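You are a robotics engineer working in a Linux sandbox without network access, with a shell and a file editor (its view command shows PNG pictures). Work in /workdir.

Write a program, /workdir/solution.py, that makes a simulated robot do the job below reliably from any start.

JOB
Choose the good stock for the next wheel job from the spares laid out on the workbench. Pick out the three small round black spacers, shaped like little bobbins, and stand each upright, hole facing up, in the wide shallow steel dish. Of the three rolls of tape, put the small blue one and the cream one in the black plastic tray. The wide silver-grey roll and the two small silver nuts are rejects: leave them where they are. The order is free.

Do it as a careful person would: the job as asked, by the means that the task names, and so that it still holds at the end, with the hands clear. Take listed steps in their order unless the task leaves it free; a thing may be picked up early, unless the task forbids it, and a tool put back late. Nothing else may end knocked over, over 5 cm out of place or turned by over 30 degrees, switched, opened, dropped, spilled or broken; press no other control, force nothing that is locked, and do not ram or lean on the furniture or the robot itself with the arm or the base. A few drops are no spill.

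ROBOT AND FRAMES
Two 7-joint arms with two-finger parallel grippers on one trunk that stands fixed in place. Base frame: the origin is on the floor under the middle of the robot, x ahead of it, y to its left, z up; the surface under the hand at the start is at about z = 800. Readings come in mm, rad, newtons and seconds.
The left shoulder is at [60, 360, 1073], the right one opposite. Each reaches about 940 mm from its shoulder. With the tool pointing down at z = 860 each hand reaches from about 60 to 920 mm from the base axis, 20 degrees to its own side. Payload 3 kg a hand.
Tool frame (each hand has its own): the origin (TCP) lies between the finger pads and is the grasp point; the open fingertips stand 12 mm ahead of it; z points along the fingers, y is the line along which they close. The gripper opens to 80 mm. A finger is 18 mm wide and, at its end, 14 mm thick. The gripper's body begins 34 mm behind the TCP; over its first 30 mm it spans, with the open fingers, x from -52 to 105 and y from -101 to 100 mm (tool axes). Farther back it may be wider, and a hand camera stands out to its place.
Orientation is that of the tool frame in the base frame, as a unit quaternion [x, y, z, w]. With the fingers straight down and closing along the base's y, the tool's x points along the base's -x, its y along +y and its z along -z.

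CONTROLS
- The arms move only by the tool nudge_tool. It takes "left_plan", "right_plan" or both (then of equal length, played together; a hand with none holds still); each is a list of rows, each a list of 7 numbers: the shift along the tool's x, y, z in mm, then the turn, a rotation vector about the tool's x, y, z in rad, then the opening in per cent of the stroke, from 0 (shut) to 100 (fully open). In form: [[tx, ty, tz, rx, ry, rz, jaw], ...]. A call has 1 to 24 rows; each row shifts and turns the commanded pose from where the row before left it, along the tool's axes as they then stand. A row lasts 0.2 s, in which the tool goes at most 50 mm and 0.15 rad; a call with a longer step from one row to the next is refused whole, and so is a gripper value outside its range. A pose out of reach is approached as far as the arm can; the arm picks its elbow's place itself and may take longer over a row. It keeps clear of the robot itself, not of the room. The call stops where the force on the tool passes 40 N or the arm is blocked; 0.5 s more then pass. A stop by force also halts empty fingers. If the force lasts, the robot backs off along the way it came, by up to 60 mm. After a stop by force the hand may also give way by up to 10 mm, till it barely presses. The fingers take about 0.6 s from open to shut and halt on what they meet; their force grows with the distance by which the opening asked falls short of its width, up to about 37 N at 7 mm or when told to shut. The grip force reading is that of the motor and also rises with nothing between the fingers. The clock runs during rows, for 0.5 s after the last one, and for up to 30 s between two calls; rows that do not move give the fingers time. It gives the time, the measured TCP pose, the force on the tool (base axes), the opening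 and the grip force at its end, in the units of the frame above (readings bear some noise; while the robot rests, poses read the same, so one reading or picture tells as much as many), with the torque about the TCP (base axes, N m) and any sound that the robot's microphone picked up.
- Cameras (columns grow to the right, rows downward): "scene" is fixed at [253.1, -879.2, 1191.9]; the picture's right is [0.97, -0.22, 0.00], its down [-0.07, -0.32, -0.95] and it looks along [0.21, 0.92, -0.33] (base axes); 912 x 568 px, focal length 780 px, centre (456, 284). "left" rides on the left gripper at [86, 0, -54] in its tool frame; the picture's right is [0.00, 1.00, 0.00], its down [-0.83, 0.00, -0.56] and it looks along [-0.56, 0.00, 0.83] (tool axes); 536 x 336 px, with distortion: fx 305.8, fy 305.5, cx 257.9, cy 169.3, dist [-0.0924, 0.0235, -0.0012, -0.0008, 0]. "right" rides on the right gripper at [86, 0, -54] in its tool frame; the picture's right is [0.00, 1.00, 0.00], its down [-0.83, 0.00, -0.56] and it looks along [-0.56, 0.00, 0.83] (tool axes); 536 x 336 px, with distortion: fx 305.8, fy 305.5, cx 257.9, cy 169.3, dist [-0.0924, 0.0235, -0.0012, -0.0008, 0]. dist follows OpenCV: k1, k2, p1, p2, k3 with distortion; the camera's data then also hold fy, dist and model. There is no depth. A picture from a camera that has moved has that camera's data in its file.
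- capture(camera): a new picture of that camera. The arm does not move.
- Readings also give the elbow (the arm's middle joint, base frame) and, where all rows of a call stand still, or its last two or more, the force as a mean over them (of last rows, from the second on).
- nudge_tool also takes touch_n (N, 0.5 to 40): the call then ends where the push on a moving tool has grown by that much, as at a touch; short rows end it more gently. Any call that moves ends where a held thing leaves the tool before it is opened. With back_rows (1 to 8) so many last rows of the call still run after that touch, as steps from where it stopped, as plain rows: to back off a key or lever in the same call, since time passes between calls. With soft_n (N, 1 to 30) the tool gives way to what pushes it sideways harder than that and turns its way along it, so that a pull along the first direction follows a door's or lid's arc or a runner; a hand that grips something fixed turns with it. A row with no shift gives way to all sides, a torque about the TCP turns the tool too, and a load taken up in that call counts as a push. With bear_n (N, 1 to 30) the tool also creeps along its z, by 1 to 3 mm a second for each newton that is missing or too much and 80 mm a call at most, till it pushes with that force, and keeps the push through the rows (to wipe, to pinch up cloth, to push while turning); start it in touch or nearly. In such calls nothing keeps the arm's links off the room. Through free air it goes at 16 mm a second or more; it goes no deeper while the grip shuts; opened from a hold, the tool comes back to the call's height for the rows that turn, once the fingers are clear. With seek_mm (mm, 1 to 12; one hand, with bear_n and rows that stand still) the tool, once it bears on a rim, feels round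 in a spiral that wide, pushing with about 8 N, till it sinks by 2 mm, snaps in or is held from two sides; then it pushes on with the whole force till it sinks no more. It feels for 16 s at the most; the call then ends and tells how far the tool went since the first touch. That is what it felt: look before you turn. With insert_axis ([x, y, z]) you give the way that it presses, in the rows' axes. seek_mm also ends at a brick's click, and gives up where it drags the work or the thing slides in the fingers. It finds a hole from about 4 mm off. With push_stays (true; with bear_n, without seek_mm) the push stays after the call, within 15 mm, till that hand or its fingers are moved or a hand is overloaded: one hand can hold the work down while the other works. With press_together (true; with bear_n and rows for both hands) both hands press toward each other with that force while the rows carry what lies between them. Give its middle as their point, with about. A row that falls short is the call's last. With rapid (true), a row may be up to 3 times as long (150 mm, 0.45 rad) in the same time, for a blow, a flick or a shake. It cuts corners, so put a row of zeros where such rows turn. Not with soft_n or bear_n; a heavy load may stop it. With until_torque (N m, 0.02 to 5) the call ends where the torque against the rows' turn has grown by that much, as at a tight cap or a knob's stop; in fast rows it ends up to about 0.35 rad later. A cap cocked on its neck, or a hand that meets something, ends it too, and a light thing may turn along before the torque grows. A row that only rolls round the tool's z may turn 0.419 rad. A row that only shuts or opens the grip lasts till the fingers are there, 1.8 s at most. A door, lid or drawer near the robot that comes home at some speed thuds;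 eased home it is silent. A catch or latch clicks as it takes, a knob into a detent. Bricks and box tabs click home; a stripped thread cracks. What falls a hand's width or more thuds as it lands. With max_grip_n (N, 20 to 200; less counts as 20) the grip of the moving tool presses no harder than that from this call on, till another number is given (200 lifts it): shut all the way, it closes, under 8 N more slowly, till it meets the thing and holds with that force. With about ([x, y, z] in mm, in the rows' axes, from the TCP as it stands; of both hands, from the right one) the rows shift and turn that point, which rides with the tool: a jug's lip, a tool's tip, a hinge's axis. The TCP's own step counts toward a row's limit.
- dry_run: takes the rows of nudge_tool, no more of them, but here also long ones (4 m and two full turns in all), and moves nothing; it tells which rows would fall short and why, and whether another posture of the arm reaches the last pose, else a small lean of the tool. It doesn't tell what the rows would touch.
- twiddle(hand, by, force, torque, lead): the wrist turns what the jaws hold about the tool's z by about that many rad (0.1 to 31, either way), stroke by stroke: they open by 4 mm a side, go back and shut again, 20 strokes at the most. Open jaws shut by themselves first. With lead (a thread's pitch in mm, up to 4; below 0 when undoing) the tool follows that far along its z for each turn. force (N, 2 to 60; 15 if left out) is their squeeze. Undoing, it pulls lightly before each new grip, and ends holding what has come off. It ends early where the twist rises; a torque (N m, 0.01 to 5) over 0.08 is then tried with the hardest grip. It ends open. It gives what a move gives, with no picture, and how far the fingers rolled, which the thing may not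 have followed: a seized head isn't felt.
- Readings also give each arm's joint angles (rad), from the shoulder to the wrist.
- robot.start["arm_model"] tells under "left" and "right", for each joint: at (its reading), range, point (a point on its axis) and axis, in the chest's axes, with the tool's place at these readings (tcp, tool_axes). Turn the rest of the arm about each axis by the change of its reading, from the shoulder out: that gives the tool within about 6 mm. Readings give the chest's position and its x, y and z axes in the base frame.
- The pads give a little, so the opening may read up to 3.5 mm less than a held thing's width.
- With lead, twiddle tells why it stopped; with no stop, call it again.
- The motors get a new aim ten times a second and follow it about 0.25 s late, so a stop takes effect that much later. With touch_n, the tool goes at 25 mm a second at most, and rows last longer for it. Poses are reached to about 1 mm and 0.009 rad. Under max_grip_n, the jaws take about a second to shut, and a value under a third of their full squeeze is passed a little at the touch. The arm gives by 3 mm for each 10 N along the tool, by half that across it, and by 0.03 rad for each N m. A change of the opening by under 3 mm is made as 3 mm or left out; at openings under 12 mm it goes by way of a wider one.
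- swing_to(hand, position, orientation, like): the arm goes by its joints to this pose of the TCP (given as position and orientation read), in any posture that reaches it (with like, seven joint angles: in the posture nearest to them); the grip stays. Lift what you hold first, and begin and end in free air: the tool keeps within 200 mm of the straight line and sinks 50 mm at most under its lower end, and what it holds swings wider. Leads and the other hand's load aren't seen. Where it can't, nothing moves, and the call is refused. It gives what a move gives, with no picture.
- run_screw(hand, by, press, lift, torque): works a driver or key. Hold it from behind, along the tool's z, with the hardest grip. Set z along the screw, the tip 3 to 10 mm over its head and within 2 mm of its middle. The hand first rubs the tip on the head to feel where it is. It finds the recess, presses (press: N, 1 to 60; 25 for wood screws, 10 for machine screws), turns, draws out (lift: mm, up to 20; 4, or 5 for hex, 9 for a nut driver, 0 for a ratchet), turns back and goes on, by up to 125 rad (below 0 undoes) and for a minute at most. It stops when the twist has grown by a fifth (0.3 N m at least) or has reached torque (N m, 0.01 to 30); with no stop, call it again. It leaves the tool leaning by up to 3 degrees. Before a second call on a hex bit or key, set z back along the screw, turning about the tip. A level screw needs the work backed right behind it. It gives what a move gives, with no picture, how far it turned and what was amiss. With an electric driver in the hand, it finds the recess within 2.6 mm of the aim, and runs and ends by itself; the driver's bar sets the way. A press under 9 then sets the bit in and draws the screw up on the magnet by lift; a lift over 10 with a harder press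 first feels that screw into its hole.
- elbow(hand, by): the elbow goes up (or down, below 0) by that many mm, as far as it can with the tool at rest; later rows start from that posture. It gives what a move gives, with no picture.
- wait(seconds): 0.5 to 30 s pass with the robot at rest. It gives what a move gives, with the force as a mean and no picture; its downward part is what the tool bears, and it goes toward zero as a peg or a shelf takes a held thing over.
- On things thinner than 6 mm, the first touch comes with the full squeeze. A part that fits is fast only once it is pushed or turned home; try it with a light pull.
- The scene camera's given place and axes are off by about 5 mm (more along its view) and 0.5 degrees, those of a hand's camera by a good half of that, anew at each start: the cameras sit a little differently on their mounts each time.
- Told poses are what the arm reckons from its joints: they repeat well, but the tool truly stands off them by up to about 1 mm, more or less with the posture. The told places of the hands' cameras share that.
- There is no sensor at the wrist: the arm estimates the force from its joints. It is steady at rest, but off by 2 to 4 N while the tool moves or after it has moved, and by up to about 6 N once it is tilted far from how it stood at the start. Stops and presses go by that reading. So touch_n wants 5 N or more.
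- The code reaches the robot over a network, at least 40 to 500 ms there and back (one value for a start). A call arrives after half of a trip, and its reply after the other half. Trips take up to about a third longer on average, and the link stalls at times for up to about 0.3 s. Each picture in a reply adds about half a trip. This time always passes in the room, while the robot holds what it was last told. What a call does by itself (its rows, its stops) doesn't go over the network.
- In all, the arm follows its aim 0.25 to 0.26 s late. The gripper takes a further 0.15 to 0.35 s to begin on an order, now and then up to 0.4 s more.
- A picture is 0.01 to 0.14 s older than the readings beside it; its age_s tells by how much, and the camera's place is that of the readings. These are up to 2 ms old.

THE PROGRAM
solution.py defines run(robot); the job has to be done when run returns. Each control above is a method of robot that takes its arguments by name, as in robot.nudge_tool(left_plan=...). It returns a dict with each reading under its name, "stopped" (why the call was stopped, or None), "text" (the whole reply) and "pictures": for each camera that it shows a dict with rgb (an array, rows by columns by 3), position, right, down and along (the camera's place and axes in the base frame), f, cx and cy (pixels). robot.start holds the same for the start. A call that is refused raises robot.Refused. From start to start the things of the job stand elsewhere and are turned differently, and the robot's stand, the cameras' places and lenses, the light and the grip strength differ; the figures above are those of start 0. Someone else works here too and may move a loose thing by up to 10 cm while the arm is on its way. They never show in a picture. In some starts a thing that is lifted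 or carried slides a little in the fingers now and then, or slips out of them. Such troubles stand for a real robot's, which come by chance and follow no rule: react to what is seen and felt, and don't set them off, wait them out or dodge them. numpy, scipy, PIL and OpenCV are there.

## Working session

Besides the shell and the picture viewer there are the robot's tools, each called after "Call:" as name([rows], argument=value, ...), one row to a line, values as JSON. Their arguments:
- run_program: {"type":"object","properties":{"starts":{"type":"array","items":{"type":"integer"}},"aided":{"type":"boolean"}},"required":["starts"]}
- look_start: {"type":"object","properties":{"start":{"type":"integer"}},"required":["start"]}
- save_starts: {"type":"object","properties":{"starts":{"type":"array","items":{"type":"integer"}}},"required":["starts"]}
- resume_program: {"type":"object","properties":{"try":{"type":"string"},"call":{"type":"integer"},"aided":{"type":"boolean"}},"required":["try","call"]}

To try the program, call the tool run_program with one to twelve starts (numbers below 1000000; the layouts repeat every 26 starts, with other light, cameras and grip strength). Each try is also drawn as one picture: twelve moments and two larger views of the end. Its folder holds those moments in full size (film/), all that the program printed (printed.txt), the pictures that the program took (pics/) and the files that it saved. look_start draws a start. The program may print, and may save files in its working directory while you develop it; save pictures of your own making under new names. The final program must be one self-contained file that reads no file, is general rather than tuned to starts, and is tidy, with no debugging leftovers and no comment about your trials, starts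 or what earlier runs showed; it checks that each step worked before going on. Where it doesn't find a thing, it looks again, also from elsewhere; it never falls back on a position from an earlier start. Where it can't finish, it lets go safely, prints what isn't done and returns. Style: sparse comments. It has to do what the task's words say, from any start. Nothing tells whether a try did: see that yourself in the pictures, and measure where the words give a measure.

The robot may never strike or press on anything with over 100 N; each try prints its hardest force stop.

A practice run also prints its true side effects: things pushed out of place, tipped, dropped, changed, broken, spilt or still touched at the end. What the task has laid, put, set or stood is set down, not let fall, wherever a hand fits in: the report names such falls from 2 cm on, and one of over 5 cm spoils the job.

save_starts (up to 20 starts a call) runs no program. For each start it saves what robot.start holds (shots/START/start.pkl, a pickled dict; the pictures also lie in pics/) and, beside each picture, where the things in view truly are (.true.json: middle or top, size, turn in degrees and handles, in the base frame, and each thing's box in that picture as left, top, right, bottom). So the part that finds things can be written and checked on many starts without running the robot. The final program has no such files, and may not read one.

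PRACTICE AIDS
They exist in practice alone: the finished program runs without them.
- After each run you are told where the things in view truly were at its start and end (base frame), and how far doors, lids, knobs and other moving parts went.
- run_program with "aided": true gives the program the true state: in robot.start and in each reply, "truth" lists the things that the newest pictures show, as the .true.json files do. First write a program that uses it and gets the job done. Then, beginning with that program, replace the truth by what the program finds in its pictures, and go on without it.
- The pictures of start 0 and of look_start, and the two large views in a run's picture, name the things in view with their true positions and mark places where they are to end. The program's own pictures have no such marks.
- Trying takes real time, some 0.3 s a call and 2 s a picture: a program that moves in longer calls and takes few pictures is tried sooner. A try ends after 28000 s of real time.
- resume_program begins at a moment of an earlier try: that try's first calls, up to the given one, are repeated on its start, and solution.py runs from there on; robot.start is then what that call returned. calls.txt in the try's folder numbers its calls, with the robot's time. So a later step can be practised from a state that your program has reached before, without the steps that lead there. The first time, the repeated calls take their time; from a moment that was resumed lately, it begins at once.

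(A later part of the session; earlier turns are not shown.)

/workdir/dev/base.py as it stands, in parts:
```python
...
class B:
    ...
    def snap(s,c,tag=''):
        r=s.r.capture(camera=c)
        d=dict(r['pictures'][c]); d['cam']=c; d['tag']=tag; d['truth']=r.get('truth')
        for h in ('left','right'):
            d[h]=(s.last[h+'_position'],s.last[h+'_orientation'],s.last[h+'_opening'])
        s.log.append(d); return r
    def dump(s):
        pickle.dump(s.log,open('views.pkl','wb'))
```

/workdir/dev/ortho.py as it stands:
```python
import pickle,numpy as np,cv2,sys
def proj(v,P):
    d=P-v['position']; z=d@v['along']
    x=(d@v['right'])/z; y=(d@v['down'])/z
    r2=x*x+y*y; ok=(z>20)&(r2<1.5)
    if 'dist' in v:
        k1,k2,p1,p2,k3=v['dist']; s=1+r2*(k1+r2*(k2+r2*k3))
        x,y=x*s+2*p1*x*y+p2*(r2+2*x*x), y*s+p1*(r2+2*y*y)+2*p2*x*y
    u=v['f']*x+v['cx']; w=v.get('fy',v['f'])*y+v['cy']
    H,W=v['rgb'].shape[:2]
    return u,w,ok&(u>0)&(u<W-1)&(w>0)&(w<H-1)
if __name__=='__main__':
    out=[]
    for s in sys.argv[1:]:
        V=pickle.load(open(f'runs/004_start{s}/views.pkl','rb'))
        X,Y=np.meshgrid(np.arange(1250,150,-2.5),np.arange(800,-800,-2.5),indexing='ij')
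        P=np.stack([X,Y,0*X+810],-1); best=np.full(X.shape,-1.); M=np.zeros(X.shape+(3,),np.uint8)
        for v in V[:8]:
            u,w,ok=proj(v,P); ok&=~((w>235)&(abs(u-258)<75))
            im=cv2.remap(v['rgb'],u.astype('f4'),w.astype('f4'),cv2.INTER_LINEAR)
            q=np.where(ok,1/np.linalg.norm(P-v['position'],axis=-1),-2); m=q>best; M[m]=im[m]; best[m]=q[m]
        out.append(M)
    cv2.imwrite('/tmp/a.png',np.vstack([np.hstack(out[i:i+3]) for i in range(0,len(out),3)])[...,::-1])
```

View /tmp/a.png

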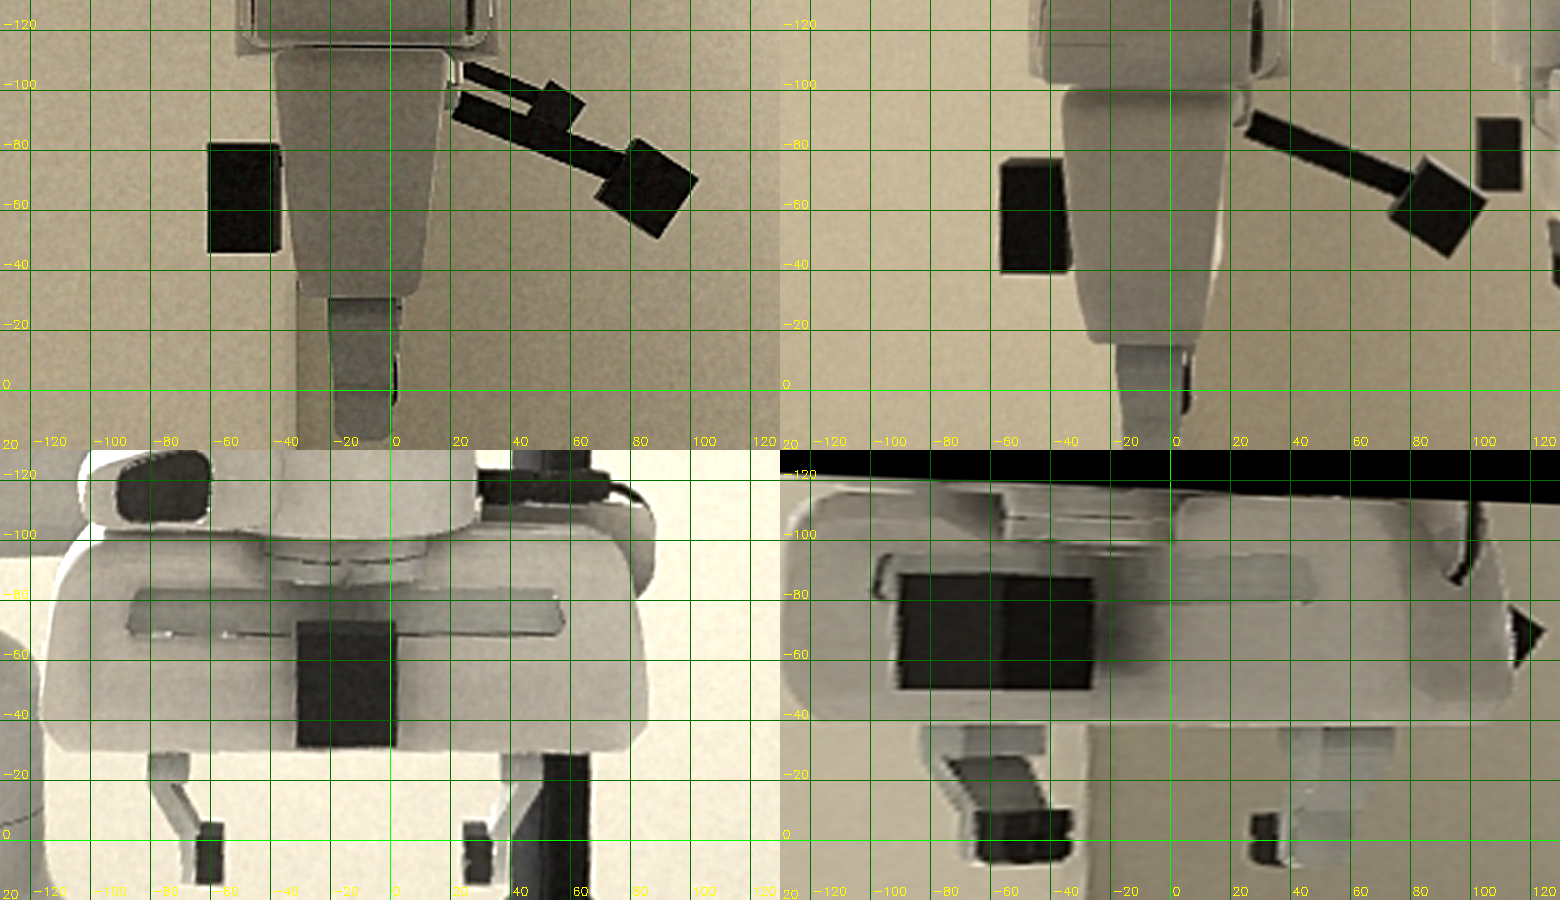

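```bash
cd /workdir; python3 - <<'E'
import pickle,glob,numpy as np
for f in glob.glob('runs/00[34]_*/views.pkl'):
    V=pickle.load(open(f,'rb'))
    for v in V:
        if isinstance(v['right'],tuple):
            v['hands']={'left':v.pop('left'),'right':v['right']}
            v['right']=np.cross(v['down'],v['along'])
    import os; os.makedirs('data',exist_ok=True)
    pickle.dump(V,open('data/'+f.split('/')[1]+'.pkl','wb'))
E
sed -i "s#runs/004_start{s}/views.pkl#data/004_start{s}.pkl#" dev/ortho.py
sed -i "s/            d\[h\]=(s.last/            d.setdefault('hands',{})[h]=(s.last/" dev/base.py
python3 dev/ortho.py 0 1 3 4 6 8 9 10 11 && echo ok
```

```text
ok
```

View /tmp/a.png

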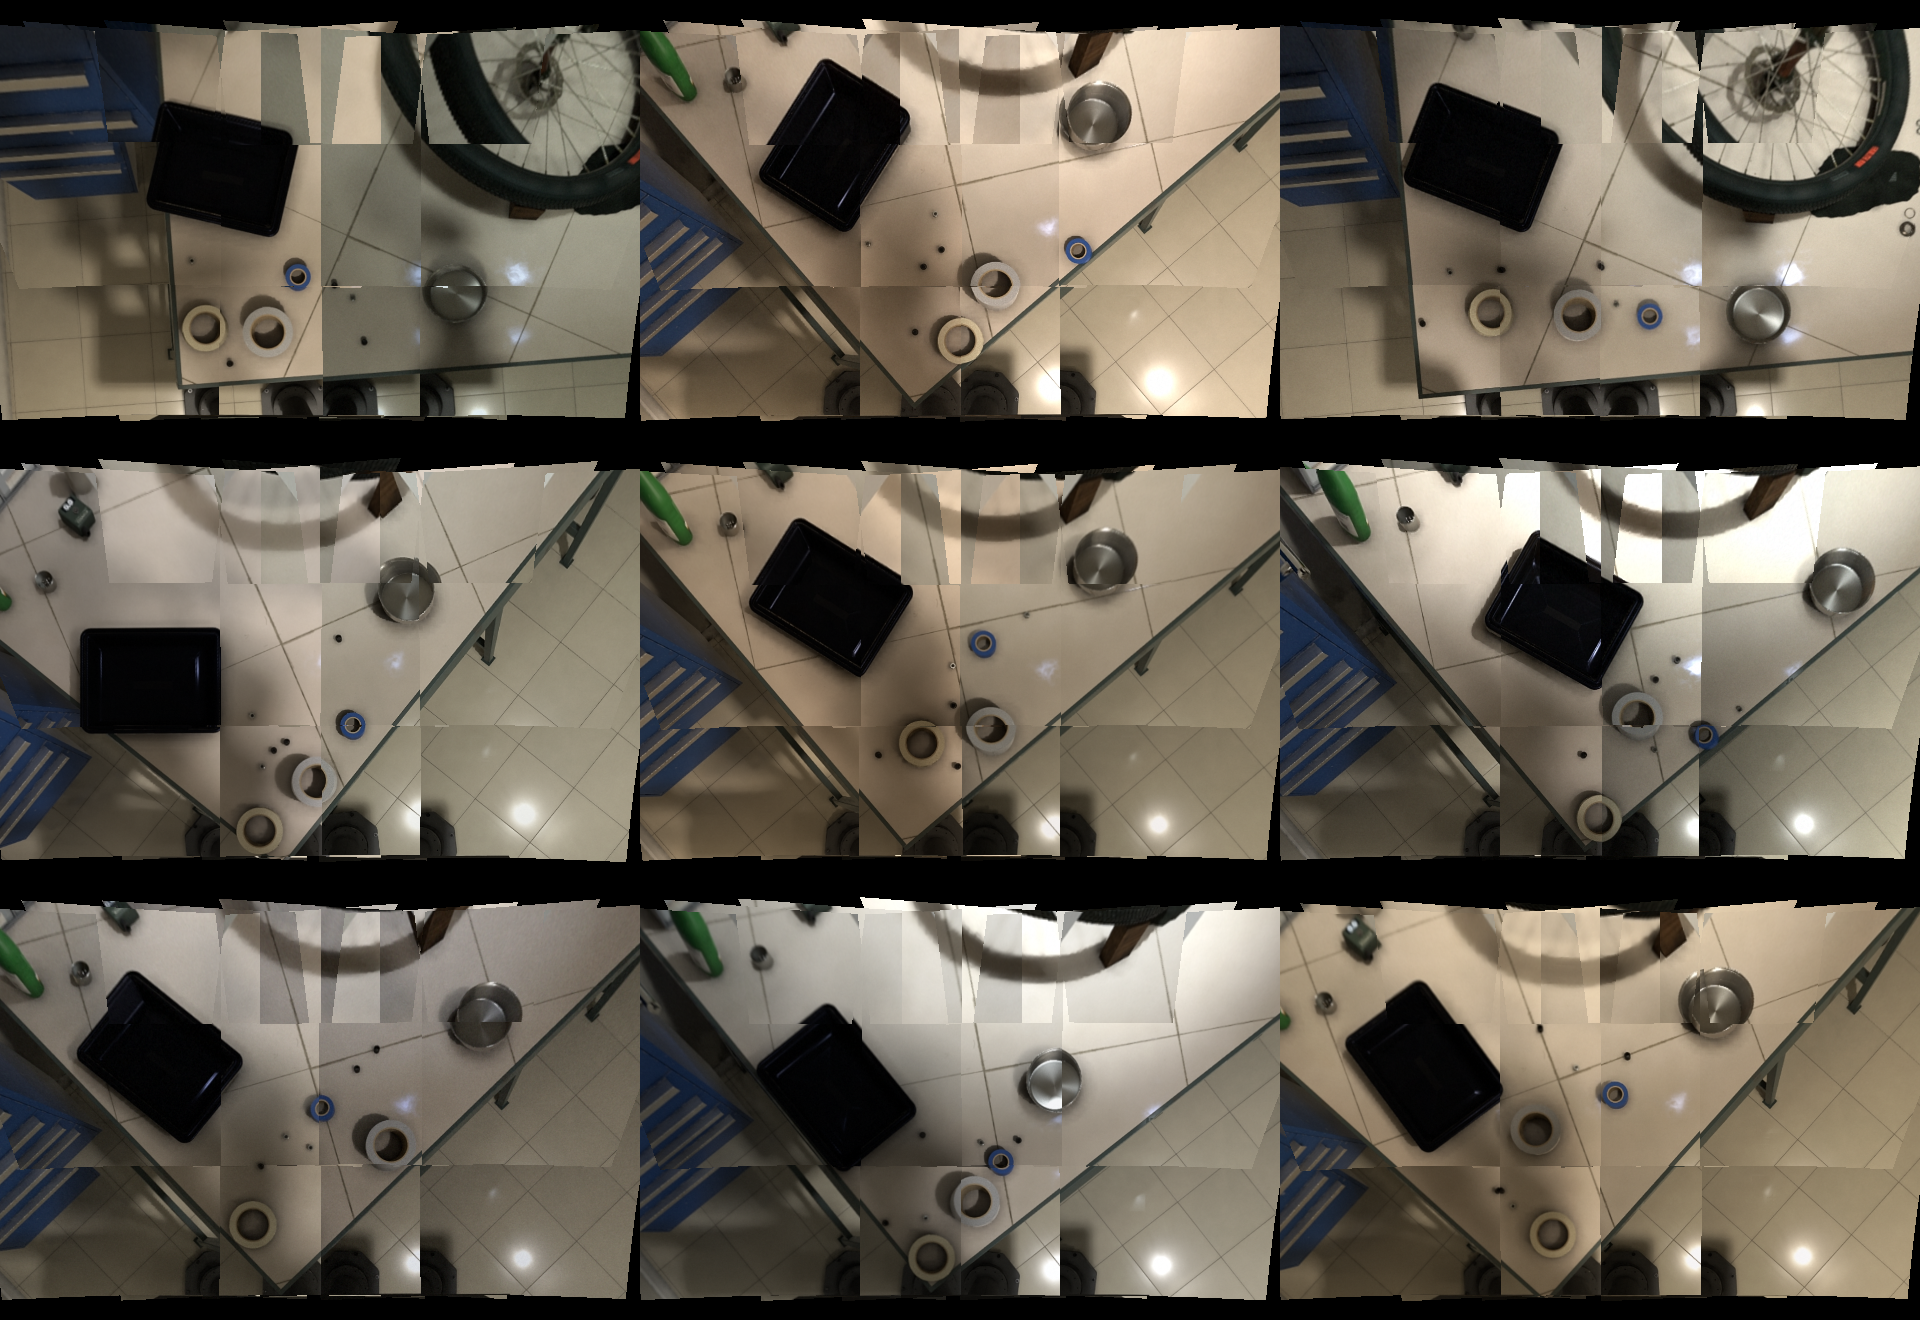

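```bash
cd /workdir; cat > dev/lib.py <<'E'
import pickle,json,numpy as np,cv2,glob
from ortho import proj
def truth0(s):
    seen={}
    for c in ('scene','left','right'):
        for t in json.load(open(f'/workdir/shots/{s%26}/pics/000_{c}.true.json'))['things']:
            seen[(t['name'],tuple(t.get('centre',t.get('top'))))]=t
    T={}
    for (n,c),t in seen.items(): T.setdefault(n,[]).append(np.array([c[0],c[1],t['yaw']]))
    if s%26==3: T['dish']=[np.array([468.,-397,0])]
    return T
E
cat > dev/crop.py <<'E'
from lib import *
rows=[]
for n,z,half in (('dish',842,90),('masking tape',825,70),('duct tape',848,70),('insulating tape',819,40),('hub spacer',805,25),('spare eight mm nut',803,25)):
    row=[]
    for s in range(12):
        V=pickle.load(open(f'/workdir/data/004_start{s}.pkl','rb'))[:8]; c=truth0(s)[n][0]
        g=np.linspace(-half,half,140); X,Y=np.meshgrid(c[0]-g,c[1]-g,indexing='ij'); P=np.stack([X,Y,0*X+z],-1)
        v=min([v for v in V if proj(v,P)[2].mean()>.9],key=lambda v:np.linalg.norm(v['position'][:2]-c[:2]))
        u,w,ok=proj(v,P); row.append(cv2.remap(v['rgb'],u.astype('f4'),w.astype('f4'),cv2.INTER_CUBIC))
    rows.append(np.hstack(row))
cv2.imwrite('/tmp/a.png',np.vstack(rows)[...,::-1])
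E
python3 dev/crop.py && echo ok
```

```text
ok
```

View /tmp/a.png

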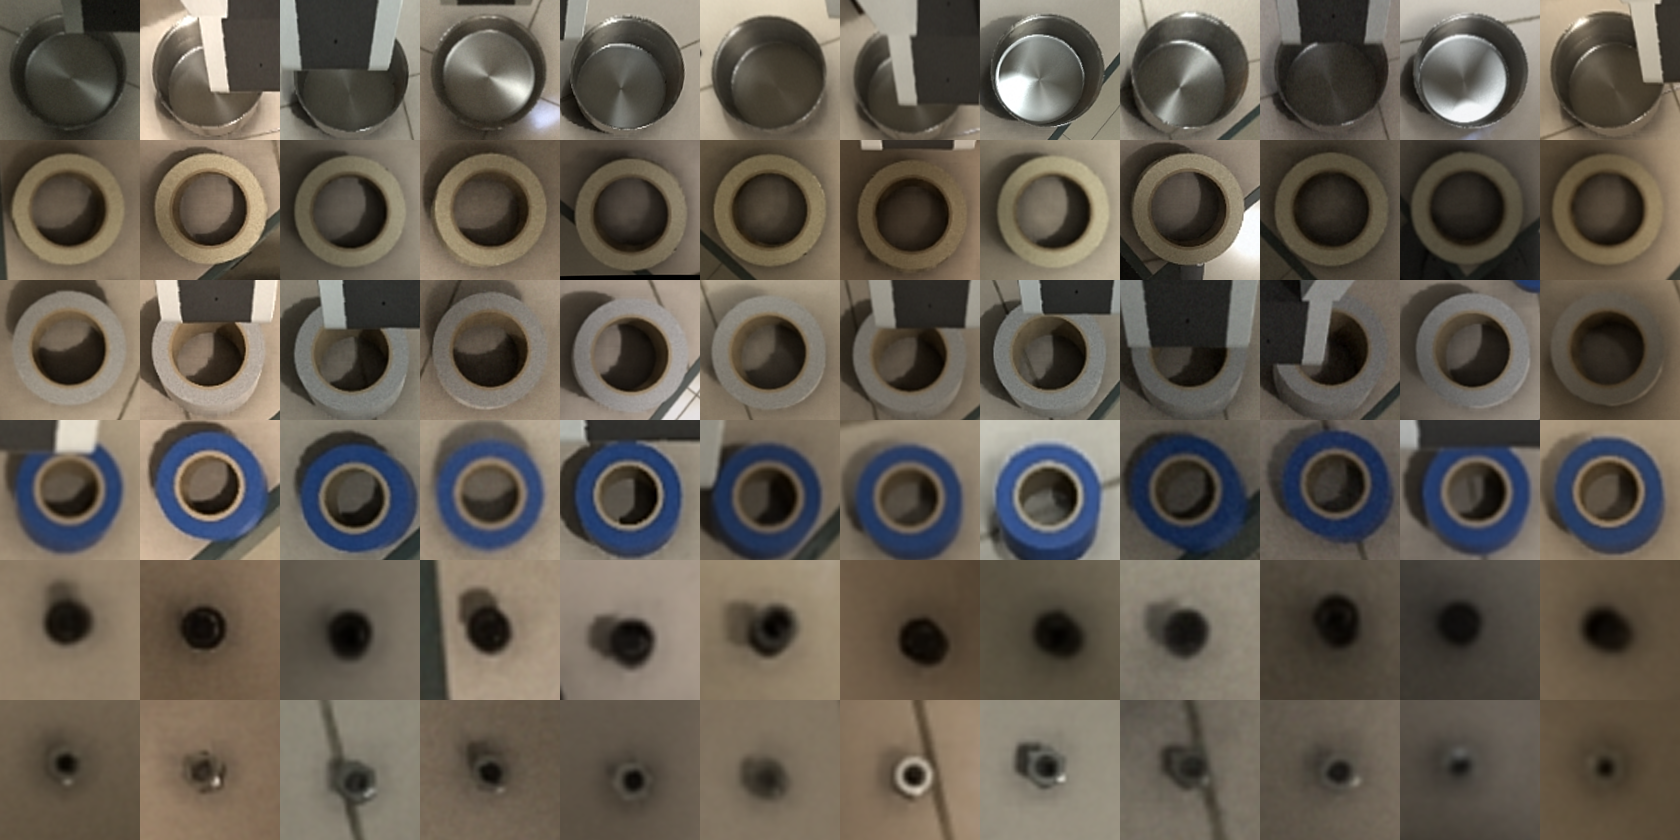

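```bash
cd /workdir; cat > dev/p1_head.py <<'E'
"""Stands three hub spacers in the steel dish and lays the blue and cream tape in the black tray."""
from dataclasses import dataclass

import cv2
import numpy as np
from scipy import ndimage, optimize
from scipy.spatial.transform import Rotation

BENCH = 800.0
DISH_FLOOR, DISH_FLOOR_R = BENCH + 14, 52.0
TRAY_FLOOR, TRAY_FLOOR_HALF, TRAY_HALF = BENCH + 4, np.array([97.0, 137.0]), np.array([129.0, 169.0])
RADIUS = dict(spacer=8.0, nut=7.5, blue=31.0, cream=56.0, grey=57.5, dish=75.0)
HEIGHT = dict(spacer=10.0, nut=6.5, blue=19.0, cream=25.0, grey=48.0, dish=42.0, tray=40.0)
CREAM_BORE = 38.0
# The circular edges by which each round thing is known: (height over its foot, radius).
EDGES = dict(blue=[(19, 19.5), (19, 31)], cream=[(25, 39), (25, 56)], grey=[(48, 39), (48, 57.5)],
             dish=[(42, 73.5), (14, 54)])


@dataclass(eq=False)
class Thing:
    kind: str
    xy: np.ndarray
    foot: float = BENCH
    yaw: float = 0.0
    score: float = 0.0
    lying: bool = False

    def local(self, xy):
        return (np.asarray(xy)[..., :2] - self.xy) @ turn2(self.yaw)

    def outside(self, xy, floor=False):
        """Signed distance from the outline, or from the edge of a container's flat floor."""
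        if self.kind == "tray":
            d = np.abs(self.local(xy)) - (TRAY_FLOOR_HALF if floor else TRAY_HALF)
            return np.linalg.norm(np.maximum(d, 0), axis=-1) + np.minimum(d.max(-1), 0)
        return np.linalg.norm(np.asarray(xy)[..., :2] - self.xy, axis=-1) - (DISH_FLOOR_R if floor else RADIUS[self.kind])


def turn2(a):
    return np.array([[np.cos(a), -np.sin(a)], [np.sin(a), np.cos(a)]])


def circle(r, n=24):
    a = np.arange(n) * 2 * np.pi / n
    return r * np.column_stack([np.cos(a), np.sin(a)])


def at_height(xy, z):
    xy = np.asarray(xy, float)
    return np.concatenate([xy, np.full(xy.shape[:-1] + (1,), z)], -1)


def box(xs, ys, zs):
    return np.array([[x, y, z] for x in xs for y in ys for z in zs], float)


def hull_points(thing):
    if thing.lying:
        r, h = RADIUS["spacer"], HEIGHT["spacer"]
        rim = circle(r)
        ends = [np.column_stack([np.full(len(rim), s * h / 2), rim[:, 0]]) @ turn2(thing.yaw).T for s in (-1, 1)]
        return np.vstack([np.column_stack([thing.xy + e, thing.foot + r + rim[:, 1]]) for e in ends])
    if thing.kind == "tray":
        rim = thing.xy + box((-1, 1), (-1, 1), (0,))[:, :2] * TRAY_HALF @ turn2(thing.yaw).T
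    else:
        rim = thing.xy + circle(RADIUS[thing.kind])
    return np.vstack([at_height(rim, thing.foot), at_height(rim, thing.foot + HEIGHT[thing.kind])])


def finger_hulls(opening):
    w = opening / 2
    return [np.vstack([box((-10, 10), (s * w, s * (w + 14)), (12, -7)), box((-11, 11), (s * w, s * (w + 26)), (-22, -34))])
            for s in (-1, 1)]

E
cat > dev/p2_vision.py <<'E'

# ---------------------------------------------------------------- seeing

class View:
    """A picture, its camera, and the part of it that the fingers and their load leave free."""

    def __init__(self, picture, blockers=()):
        self.cam = picture
        self.origin = np.asarray(picture["position"], float)
        self.axes = np.column_stack([picture[k] for k in ("right", "down", "along")])
        self.log = np.log(picture["rgb"].astype(np.float32) + 6)
        self.grey = self.log.mean(2)
        mask = np.zeros(self.grey.shape, np.uint8)
        for points in blockers:
            cv2.fillConvexPoly(mask, cv2.convexHull(self.project(points).astype(np.int32)), 1)
        self.free = 1 - cv2.dilate(mask, np.ones((25, 25), np.uint8))

    def project(self, points):
        c = (points - self.origin) @ self.axes
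        depth = np.maximum(c[..., 2], 5)
        x, y = np.clip(c[..., 0] / depth, -3, 3), np.clip(c[..., 1] / depth, -3, 3)
        k1, k2, p1, p2, k3 = self.cam.get("dist", np.zeros(5))
        r2 = np.minimum(x * x + y * y, 2)
        s = 1 + r2 * (k1 + r2 * (k2 + r2 * k3))
        x, y = x * s + 2 * p1 * x * y + p2 * (r2 + 2 * x * x), y * s + p1 * (r2 + 2 * y * y) + 2 * p2 * x * y
        return np.stack([self.cam["f"] * x + self.cam["cx"],
                         self.cam.get("fy", self.cam["f"]) * y + self.cam["cy"]], -1).astype(np.float32)

    def pixels(self, uv, image):
        uv = np.atleast_3d(uv.T).T.astype(np.float32) if uv.ndim == 2 else uv
        uv = uv.reshape(-1, uv.shape[-2], 2) if uv.shape[-1] == 2 else uv
        return (cv2.remap(image, uv, None, cv2.INTER_LINEAR, borderMode=cv2.BORDER_REPLICATE),
                cv2.remap(self.free, uv, None, cv2.INTER_NEAREST).astype(np.float32))
E
cat > dev/p2_vision.py <<'E'

# ---------------------------------------------------------------- seeing

class View:
    """A picture, its camera, and the part of it that the fingers and their load leave free."""

    def __init__(self, picture, blockers=()):
        self.cam = picture
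        self.origin = np.asarray(picture["position"], float)
        self.axes = np.column_stack([picture[k] for k in ("right", "down", "along")])
        self.log = np.log(picture["rgb"].astype(np.float32) + 6)
        self.grey = self.log.mean(2)
        mask = np.zeros(self.grey.shape, np.uint8)
        for points in blockers:
            cv2.fillConvexPoly(mask, cv2.convexHull(self.project(points).astype(np.int32)), 1)
        self.free = 1 - cv2.dilate(mask, np.ones((25, 25), np.uint8))

    def project(self, points):
        c = (points - self.origin) @ self.axes
        depth = np.maximum(c[..., 2], 5)
        x, y = np.clip(c[..., 0] / depth, -3, 3), np.clip(c[..., 1] / depth, -3, 3)
        k1, k2, p1, p2, k3 = self.cam.get("dist", np.zeros(5))
        r2 = np.minimum(x * x + y * y, 2)
        s = 1 + r2 * (k1 + r2 * (k2 + r2 * k3))
        x, y = x * s + 2 * p1 * x * y + p2 * (r2 + 2 * x * x), y * s + p1 * (r2 + 2 * y * y) + 2 * p2 * x * y
        return np.stack([self.cam["f"] * x + self.cam["cx"],
                         self.cam.get("fy", self.cam["f"]) * y + self.cam["cy"]], -1).astype(np.float32)

    def pixels(self, uv, image):
        """The image at a 2-D array of pixel places, and 1 where these are in free view."""
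        uv = np.ascontiguousarray(uv, np.float32)
        return (cv2.remap(image, uv, None, cv2.INTER_LINEAR, borderMode=cv2.BORDER_REPLICATE),
                cv2.remap(self.free, uv, None, cv2.INTER_NEAREST).astype(np.float32))

    def plan(self, grid, z, image):
        """The image as seen from above, taking all of it to lie at height z."""
        return self.pixels(self.project(at_height(grid.xy, z)), image)


class Grid:
    def __init__(self, low, high, step):
        self.low, self.step = np.asarray(low, float), step
        self.xy = np.stack(np.meshgrid(*[np.arange(a, b, step) for a, b in zip(low, high)], indexing="ij"), -1)

    @classmethod
    def around(cls, xy, half, step):
        return cls(xy - half, xy + half, step)

    def offsets(self, reach):
        n = int(reach / self.step) + 2
        return np.stack(np.meshgrid(*[np.arange(-n, n + 1) * self.step] * 2, indexing="ij"), -1)

    def band(self, inner, outer):
        r = np.linalg.norm(self.offsets(outer), axis=-1)
        return ((r >= inner) & (r <= outer)).astype(np.float32)

    def peak(self, score):
        i = np.array(np.unravel_index(np.argmax(score), score.shape))
        p = np.pad(score, 1, mode="edge")[i[0]:i[0] + 3, i[1]:i[1] + 3]
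        shift = [np.clip((c - a) / max(2 * (2 * b - a - c), 1e-6), -0.5, 0.5) for a, b, c in (p[:, 1], p[1])]
        return self.low + (i + shift) * self.step, float(p[1, 1])


def correlate(image, kernel):
    return cv2.filter2D(image.astype(np.float32), -1, kernel.astype(np.float32), borderType=cv2.BORDER_CONSTANT)


def edge_field(view, grid, z):
    """Edge directions as unit vectors of the doubled angle, fading out where the edge is weak."""
    log, free = view.plan(grid, z, view.log)
    free = cv2.erode(free, np.ones((5, 5), np.uint8))
    channels = np.dstack([log.mean(2), 1.5 * (log[..., 1] - log[..., 2]), log[..., 0] - log[..., 1]])
    channels = cv2.GaussianBlur(channels, (0, 0), max(0.7, 1.2 / grid.step))
    gx, gy = cv2.Sobel(channels, -1, 0, 1), cv2.Sobel(channels, -1, 1, 0)
    energy = (gx * gx + gy * gy).sum(2)
    noise = 8 * np.median(energy[free > 0]) if free.any() else 1
    weight = free / (energy + noise + 1e-6)
    return (gx * gx - gy * gy).sum(2) * weight, (2 * gx * gy).sum(2) * weight, free


def ring_score(views, grid, kind, foot):
    """How well the thing's circular edges, centred at each cell, fit the edges seen."""
    total, seen = 0, 0
    for view in views:
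        fields = {z: edge_field(view, grid, foot + z) for z in {z for z, _ in EDGES[kind]}}
        for z, radius in EDGES[kind]:
            o = grid.offsets(radius + 6)
            ring = np.exp(-0.5 * ((np.linalg.norm(o, axis=-1) - radius) / max(1.2, 0.8 * grid.step)) ** 2)
            ring /= ring.sum() * len(EDGES[kind])
            angle = 2 * np.arctan2(o[..., 1], o[..., 0])
            c, s, free = fields[z]
            total = total + correlate(c, ring * np.cos(angle)) + correlate(s, ring * np.sin(angle))
            seen = seen + correlate(free, ring)
    return total / np.maximum(seen, 0.6 if len(views) == 1 else 1.2)


def tint(views, thing, inner, outer):
    """Median yellowness (negative: blueness) of a ring at the height of the thing's top."""
    points = at_height(np.stack([thing.xy + circle(r, 48) for r in np.linspace(inner, outer, 3)]),
                       thing.foot + HEIGHT[thing.kind])
    values = []
    for view in views:
        yellow = view.log[..., :2].mean(2) - view.log[..., 2]
        value, free = view.pixels(view.project(points), yellow)
        values.extend(value[free > 0])
    return float(np.median(values)) if values else 0.0


def find_round(views, grid, kind, foot=BENCH, others=()):
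    score = ring_score(views, grid, kind, foot)
    for other in others:
        score[other.outside(grid.xy) < 0] = 0
    for _ in range(5):
        xy, value = grid.peak(score)
        thing = Thing(kind, xy, foot, score=value)
        if value < 0.28:
            break
        if kind != "blue" or tint(views, thing, 23, 28) < -0.2:
            return thing
        score[np.linalg.norm(grid.xy - xy, axis=-1) < 20] = 0
    return None


def find_tray(views, grid, yaws=np.arange(0, np.pi, np.pi / 36)):
    """The best place for the tray's outline: black just inside it and not black just outside."""
    dark, seen = 0, 0
    for view in views:
        value, free = view.plan(grid, BENCH + HEIGHT["tray"], view.log.max(2))
        limit = np.clip(np.percentile(view.grey[view.free > 0], 85) - 1.25, np.log(26), np.log(48))
        dark, seen = dark + free * np.clip(0.5 + (limit - value) / 0.4, 0, 1), seen + free
    dark = (2 * dark - seen) / np.maximum(seen, 1)
    offsets = grid.offsets(np.linalg.norm(TRAY_HALF) + 20)

    def fit(yaw):
        d = Thing("tray", np.zeros(2), yaw=yaw).outside(offsets)
        inner, outer = np.clip(-d / 4, 0, 1) * (d > -28), np.clip(d / 4, 0, 1) * (d < 20)
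        xy, value = grid.peak(correlate(dark, (inner / inner.sum() - outer / outer.sum()) / 2))
        return Thing("tray", xy, yaw=yaw, score=value)

    best = max(map(fit, yaws), key=lambda t: t.score)
    best = max(map(fit, best.yaw + np.radians(np.arange(-3, 3.1))), key=lambda t: t.score)
    return best if best.score > 0.3 else None


def spot_contrast(view, grid, z):
    """How much darker a spacer-sized spot is than most of what surrounds it."""
    grey, free = view.plan(grid, z, view.grey)
    core = grid.band(0, 6)
    around = np.stack([np.roll(cv2.GaussianBlur(grey, (0, 0), 1.5 / grid.step), tuple(np.round(o / grid.step).astype(int)), (0, 1))
                       for o in circle(16, 12)])
    contrast = np.partition(around, 4, axis=0)[4] - np.log(correlate(np.exp(grey), core / core.sum()) + 1e-3)
    return contrast, cv2.erode(free, grid.band(0, 12).astype(np.uint8))


def find_spots(views, grid, things, foot=BENCH, least=0.12):
    """Small dark spots that stay in one place at that height in all views, darkest first."""
    total, seen = 0, 0
    for view in views:
        contrast, free = spot_contrast(view, grid, foot + 5)
        for thing in things:
            outline = hull_points(thing)
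            fall = (view.origin[2] - foot - 5) / (view.origin[2] - outline[:, 2:])
            cells = (view.origin[:2] + (outline[:, :2] - view.origin[:2]) * fall - grid.low) / grid.step
            cv2.fillConvexPoly(free, cv2.convexHull(np.round(cells[:, ::-1]).astype(np.int32)), 0)
        if len(views) > 1:
            contrast = cv2.dilate(contrast, grid.band(0, 4.5).astype(np.uint8))
        total, seen = total + free * np.clip(contrast, 0, 1.1), seen + free
    score = ndimage.gaussian_filter(total / np.maximum(seen, min(len(views), 1.5)), 2 / grid.step)
    spots = []
    while len(spots) < 12:
        xy, value = grid.peak(score)
        if value < least:
            break
        spots.append(Thing("spacer", xy, foot, score=value))
        score[np.linalg.norm(grid.xy - xy, axis=-1) < 14] = 0
    return spots
E
cat > dev/ev.py <<'E'
import sys,time,pickle,numpy as np
sys.path.insert(0,'/workdir/dev')
from lib import truth0
exec(open('/workdir/dev/p1_head.py').read()+open('/workdir/dev/p2_vision.py').read())
def mk(v):
    p,q,w=v['hands'][v['cam']]; R=Rotation.from_quat(q).as_matrix()
    return View(v,[np.array(p)+h@R.T for h in finger_hulls(w)])
N=dict(dish='dish',cream='masking tape',grey='duct tape',blue='insulating tape',tray='tray')
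if __name__=='__main__':
  for s in range(12):
    t0=time.time()
    V=[mk(v) for v in pickle.load(open(f'/workdir/data/004_start{s}.pkl','rb'))[:8]]; T=truth0(s)
    g=Grid((150,-800),(1150,750),2.5); out=[]; th=[]
    for k in ('dish','cream','grey','blue'):
        sc=ring_score(V,g,k,BENCH); xy,v=g.peak(sc); sc[np.linalg.norm(g.xy-xy,axis=-1)<25]=0
        t=Thing(k,xy); th.append(t)
        out.append(f"{k} e{np.linalg.norm(xy-T[N[k]][0][:2]):.0f} {v:.2f}/{sc.max():.2f}"+(f" t{tint(V,t,*( (23,28) if k=='blue' else (44,52))):.2f}" if k!='dish' else ''))
    t=find_tray(V,Grid((150,-800),(1250,800),5)); tt=T['tray'][0]; th.append(t)
    out.append(f"tray e{np.linalg.norm(t.xy-tt[:2]):.0f} {(np.degrees(t.yaw)-tt[2]+90)%180-90:.0f}d {t.score:.2f}")
    sp=find_spots(V,Grid((150,-800),(1050,700),2),th)
    def lab(p):
        for n,c in (('hub spacer','S'),('spare eight mm nut','N')):
            d=min(np.linalg.norm(p.xy-q[:2]) for q in T[n])
            if d<10: return f'{c}{d:.0f}:{p.score:.2f}'
        return f'?({p.xy[0]:.0f},{p.xy[1]:.0f}):{p.score:.2f}'
    print(s,' | '.join(out),f'{time.time()-t0:.1f}s\n    ',' '.join(map(lab,sp[:8])))
E
python3 dev/ev.py
```

```text
0 dish e643 0.41/0.40 | cream e1 0.74/0.48 t0.31 | grey e3 0.68/0.53 t0.11 | blue e3 0.86/0.55 t-0.61 | tray e3 0d 0.87 6.9s
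     S4:1.10 S3:1.10 S4:1.10 ?(1049,407):0.98 ?(1049,-375):0.86 ?(1049,-163):0.81 ?(1049,-391):0.81 ?(340,-469):0.81
1 dish e3 0.49/0.43 | cream e2 0.71/0.55 t0.30 | grey e2 0.67/0.46 t0.13 | blue e3 0.86/0.53 t-0.56 | tray e6 0d 0.86 6.5s
     S3:1.10 S3:1.10 S3:1.10 ?(456,23):0.77 ?(601,-86):0.73 ?(905,699):0.73 ?(1013,-801):0.73 ?(1049,699):0.73
2 dish e5 0.56/0.41 | cream e2 0.73/0.52 t0.23 | grey e4 0.73/0.43 t0.03 | blue e4 0.93/0.52 t-0.68 | tray e8 0d 0.83 6.6s
     S3:1.10 S3:1.10 S3:1.10 ?(596,-70):0.89 ?(640,699):0.77 ?(673,699):0.75 ?(945,699):0.73 ?(1017,-801):0.73
3 dish e7 0.42/0.39 | cream e1 0.78/0.45 t0.30 | grey e1 0.73/0.45 t0.10 | blue e1 0.93/0.53 t-0.60 | tray e6 -1d 0.90 6.6s
     S1:1.10 S1:1.10 S1:1.10 ?(259,449):0.96 ?(680,-758):0.89 ?(1049,-388):0.88 ?(267,358):0.84 ?(1049,-411):0.82
4 dish e5 0.64/0.41 | cream e4 0.77/0.49 t0.28 | grey e4 0.70/0.45 t0.04 | blue e4 0.89/0.61 t-0.65 | tray e9 1d 0.88 6.3s
     S3:1.10 S4:1.10 S3:1.10 ?(655,699):1.10 ?(1020,587):0.88 ?(505,99):0.77 ?(643,689):0.76 ?(671,699):0.74
5 dish e6 0.51/0.42 | cream e1 0.84/0.47 t0.35 | grey e2 0.76/0.49 t0.11 | blue e3 0.92/0.63 t-0.54 | tray e4 0d 0.89 5.7s
     S3:1.10 S1:1.10 S1:1.10 ?(719,697):1.05 ?(703,699):0.84 ?(569,699):0.80 ?(1049,-723):0.73 N2:0.73
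6 dish e9 0.52/0.42 | cream e5 0.75/0.55 t0.34 | grey e4 0.72/0.44 t0.12 | blue e4 0.92/0.56 t-0.57 | tray e16 -1d 0.85 6.5s
     S4:1.10 S5:1.10 S4:1.10 ?(1049,597):0.82 ?(589,-79):0.76 ?(587,699):0.74 ?(882,699):0.73 ?(998,699):0.73
7 dish e6 0.55/0.40 | cream e3 0.75/0.54 t0.21 | grey e3 0.75/0.44 t0.04 | blue e3 0.91/0.50 t-0.54 | tray e9 -0d 0.89 5.6s
     S3:1.10 S1:1.10 S3:1.10 ?(712,699):0.95 ?(1049,-607):0.84 ?(581,-62):0.80 ?(695,699):0.75 ?(727,699):0.75
8 dish e2 0.52/0.43 | cream e2 0.80/0.46 t0.23 | grey e2 0.71/0.55 t0.05 | blue e1 0.90/0.52 t-0.65 | tray e5 0d 0.80 5.1s
     S2:1.10 S3:1.10 S1:1.10 ?(369,18):0.86 N2:0.80 ?(471,57):0.74 ?(1004,699):0.73 ?(546,699):0.71
9 dish e3 0.51/0.37 | cream e4 0.76/0.44 t0.29 | grey e6 0.68/0.43 t0.05 | blue e5 0.84/0.52 t-0.60 | tray e1 1d 0.86 5.5s
     S4:1.10 S4:1.10 S3:1.10 ?(1049,604):1.08 ?(558,699):0.82 ?(1035,597):0.79 ?(1049,-180):0.76 ?(834,699):0.73
10 dish e2 0.44/0.40 | cream e3 0.69/0.53 t0.26 | grey e2 0.60/0.42 t0.02 | blue e2 0.83/0.52 t-0.58 | tray e4 0d 0.70 5.4s
     S3:1.10 ?(1049,-357):1.09 S2:1.09 S4:1.09 ?(664,699):0.86 ?(1049,-341):0.82 ?(568,699):0.81 ?(630,699):0.75
11 dish e4 0.47/0.40 | cream e3 0.73/0.48 t0.37 | grey e3 0.68/0.44 t0.17 | blue e3 0.89/0.63 t-0.50 | tray e5 -0d 0.89 5.5s
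     S5:1.10 S3:1.10 S5:1.10 ?(689,699):1.09 ?(1049,-124):0.84 ?(671,699):0.77 ?(544,699):0.76 ?(969,699):0.73
```

```bash
cd /workdir; cat > dev/scan.py <<'E'
from ev import *
import sys
kind=sys.argv[1]; zs=eval(sys.argv[2]); rs=eval(sys.argv[3])
S=np.zeros((len(zs),len(rs)))
for s in range(12):
    if s==3 and kind=='dish': continue
    V=[mk(v) for v in pickle.load(open(f'/workdir/data/004_start{s}.pkl','rb'))[:8]]; c=truth0(s)[N[kind]][0][:2]
    g=Grid.around(c,110,1.5); near=np.linalg.norm(g.xy-c,axis=-1)<5
    for i,z in enumerate(zs):
        F=[edge_field(v,g,BENCH+z) for v in V]; F=[f for f in F if f[2].mean()>.8]
        for j,r in enumerate(rs):
            o=g.offsets(r+6); ring=np.exp(-0.5*((np.linalg.norm(o,axis=-1)-r)/1.2)**2); ring/=ring.sum(); a=2*np.arctan2(o[...,1],o[...,0])
            S[i,j]+=np.mean([(correlate(f[0],ring*np.cos(a))+correlate(f[1],ring*np.sin(a)))[near].max() for f in F])/11
np.set_printoptions(linewidth=200); print('   ',np.array(rs))
for z,row in zip(zs,S): print(f'{z:3d}',(row*100).round().astype(int))
E
cd dev; python3 scan.py dish "[0,7,14,21,35,42,47]" "list(range(46,82,2))"
```

```text
    [46 48 50 52 54 56 58 60 62 64 66 68 70 72 74 76 78 80]
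  0 [ 7 10 14 17 20 23 26 29 33 37 37 37 37 37 36 33 32 30]
  7 [ 4  6 10 13 19 26 31 37 46 50 47 41 40 36 33 30 27 26]
 14 [ 4  8 13 19 25 33 40 44 47 48 41 37 33 30 29 28 29 30]
 21 [10 15 18 23 29 36 40 41 39 34 32 32 31 33 36 36 36 35]
 35 [-9223372036854775808 -9223372036854775808 -9223372036854775808 -9223372036854775808 -9223372036854775808 -9223372036854775808 -9223372036854775808 -9223372036854775808 -9223372036854775808
 -9223372036854775808 -9223372036854775808 -9223372036854775808 -9223372036854775808 -9223372036854775808 -9223372036854775808 -9223372036854775808 -9223372036854775808 -9223372036854775808]
 42 [-9223372036854775808 -9223372036854775808 -9223372036854775808 -9223372036854775808 -9223372036854775808 -9223372036854775808 -9223372036854775808 -9223372036854775808 -9223372036854775808
 -9223372036854775808 -9223372036854775808 -9223372036854775808 -9223372036854775808 -9223372036854775808 -9223372036854775808 -9223372036854775808 -9223372036854775808 -9223372036854775808]
 47 [-9223372036854775808 -9223372036854775808 -9223372036854775808 -9223372036854775808 -9223372036854775808 -9223372036854775808 -9223372036854775808 -9223372036854775808 -9223372036854775808
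 -9223372036854775808 -9223372036854775808 -9223372036854775808 -9223372036854775808 -9223372036854775808 -9223372036854775808 -9223372036854775808 -9223372036854775808 -9223372036854775808]
numpy/_core/fromnumeric.py:3860: RuntimeWarning: Mean of empty slice.
  return _methods._mean(a, axis=axis, dtype=dtype,
numpy/_core/_methods.py:144: RuntimeWarning: invalid value encountered in scalar divide
  ret = ret.dtype.type(ret / rcount)
/workdir/dev/scan.py:15: RuntimeWarning: invalid value encountered in cast
  for z,row in zip(zs,S): print(f'{z:3d}',(row*100).round().astype(int))
```

```bash
cd /workdir/dev; sed -i 's/F=\[f for f in F if f\[2\].mean()>.8\]/F=sorted(F,key=lambda f:-f[2].mean())[:2]/' scan.py; python3 scan.py dish "[4,7,10,14,30,35,38,42,47]" "list(range(52,82,2))"; python3 scan.py cream "[25]" "list(range(34,62,1))"; python3 scan.py blue "[19]" "list(range(12,36,1))"
```

```text
    [52 54 56 58 60 62 64 66 68 70 72 74 76 78 80]
  4 [15 20 24 29 35 40 43 41 38 37 34 31 28 26 24]
  7 [14 20 25 31 37 44 46 43 38 36 32 29 27 25 24]
 10 [15 21 27 34 39 44 46 42 37 35 31 28 26 25 25]
 14 [18 24 31 37 41 43 43 37 34 31 28 28 27 28 28]
 30 [16 17 18 19 21 24 26 29 32 39 45 46 45 40 35]
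 35 [12 12 12 12 14 18 23 28 34 44 50 53 50 40 33]
 38 [10 10 10 11 13 17 23 28 35 45 51 55 50 39 32]
 42 [ 9  9 10 12 15 18 23 29 37 42 49 53 45 34 29]
 47 [10 11 13 16 19 22 25 29 34 39 43 41 34 28 24]
    [34 35 36 37 38 39 40 41 42 43 44 45 46 47 48 49 50 51 52 53 54 55 56 57 58 59 60 61]
 25 [75 79 86 94 99 99 96 88 73 53 45 44 44 44 43 41 39 38 41 48 61 72 76 70 62 57 54 50]
    [12 13 14 15 16 17 18 19 20 21 22 23 24 25 26 27 28 29 30 31 32 33 34 35]
 19 [ 60  65  74  83  94 101 105 107 107 107 105  99  93  94  94  93  92  96 100 100  98  94  88  82]
```

```bash
cd /workdir; sed -i 's/dish=\[(42, 73.5), (14, 54)\]/dish=[(39, 73.5), (8, 63.5)]/; s/cream=\[(25, 39), (25, 56)\], grey=\[(48, 39), (48, 57.5)\]/cream=[(25, 38.5), (25, 56)], grey=[(48, 38.5), (48, 57.5)]/' dev/p1_head.py; cat > dev/ev2.py <<'E'
from ev import *
for s in range(12):
    V=[mk(v) for v in pickle.load(open(f'/workdir/data/004_start{s}.pkl','rb'))[:8]]; T=truth0(s)
    g=Grid((150,-800),(1150,750),2.5)
    sc=ring_score(V,g,'dish',BENCH); xy,v=g.peak(sc); sc[np.linalg.norm(g.xy-xy,axis=-1)<35]=0
    x2,v2=g.peak(sc)
    for k in ('cream','grey'): sc[np.linalg.norm(g.xy-T[N[k]][0][:2],axis=-1)<100]=0
    x3,v3=g.peak(sc)
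    print(s,(xy-T['dish'][0][:2]).round(),round(v,2),x2.round(),round(v2,2),x3.round(),round(v3,2))
E
python3 dev/ev2.py
```

```text
0 [-2.  1.] 0.62 [427. 292.] 0.42 [ 408. -443.] 0.31
1 [4. 2.] 0.61 [402.   7.] 0.4 [ 909. -311.] 0.36
2 [-1. -5.] 0.65 [ 871. -411.] 0.44 [ 871. -411.] 0.44
3 [ 0. -0.] 0.75 [472. 275.] 0.4 [228.  64.] 0.31
4 [-2.  0.] 0.68 [400.  24.] 0.41 [ 829. -191.] 0.37
5 [-0.  1.] 0.67 [355. 171.] 0.42 [ 794. -231.] 0.34
6 [-6.  2.] 0.64 [495. 100.] 0.41 [ 896. -326.] 0.36
7 [-0.  2.] 0.64 [521. -68.] 0.41 [ 726. -209.] 0.32
8 [ 1. -4.] 0.67 [309.   7.] 0.4 [ 846. -571.] 0.35
9 [ 7. -2.] 0.57 [ 585. -175.] 0.35 [ 864. -376.] 0.34
10 [4. 0.] 0.65 [302.  66.] 0.39 [ 711. -211.] 0.31
11 [2. 5.] 0.57 [359. 118.] 0.4 [266. -65.] 0.33
```

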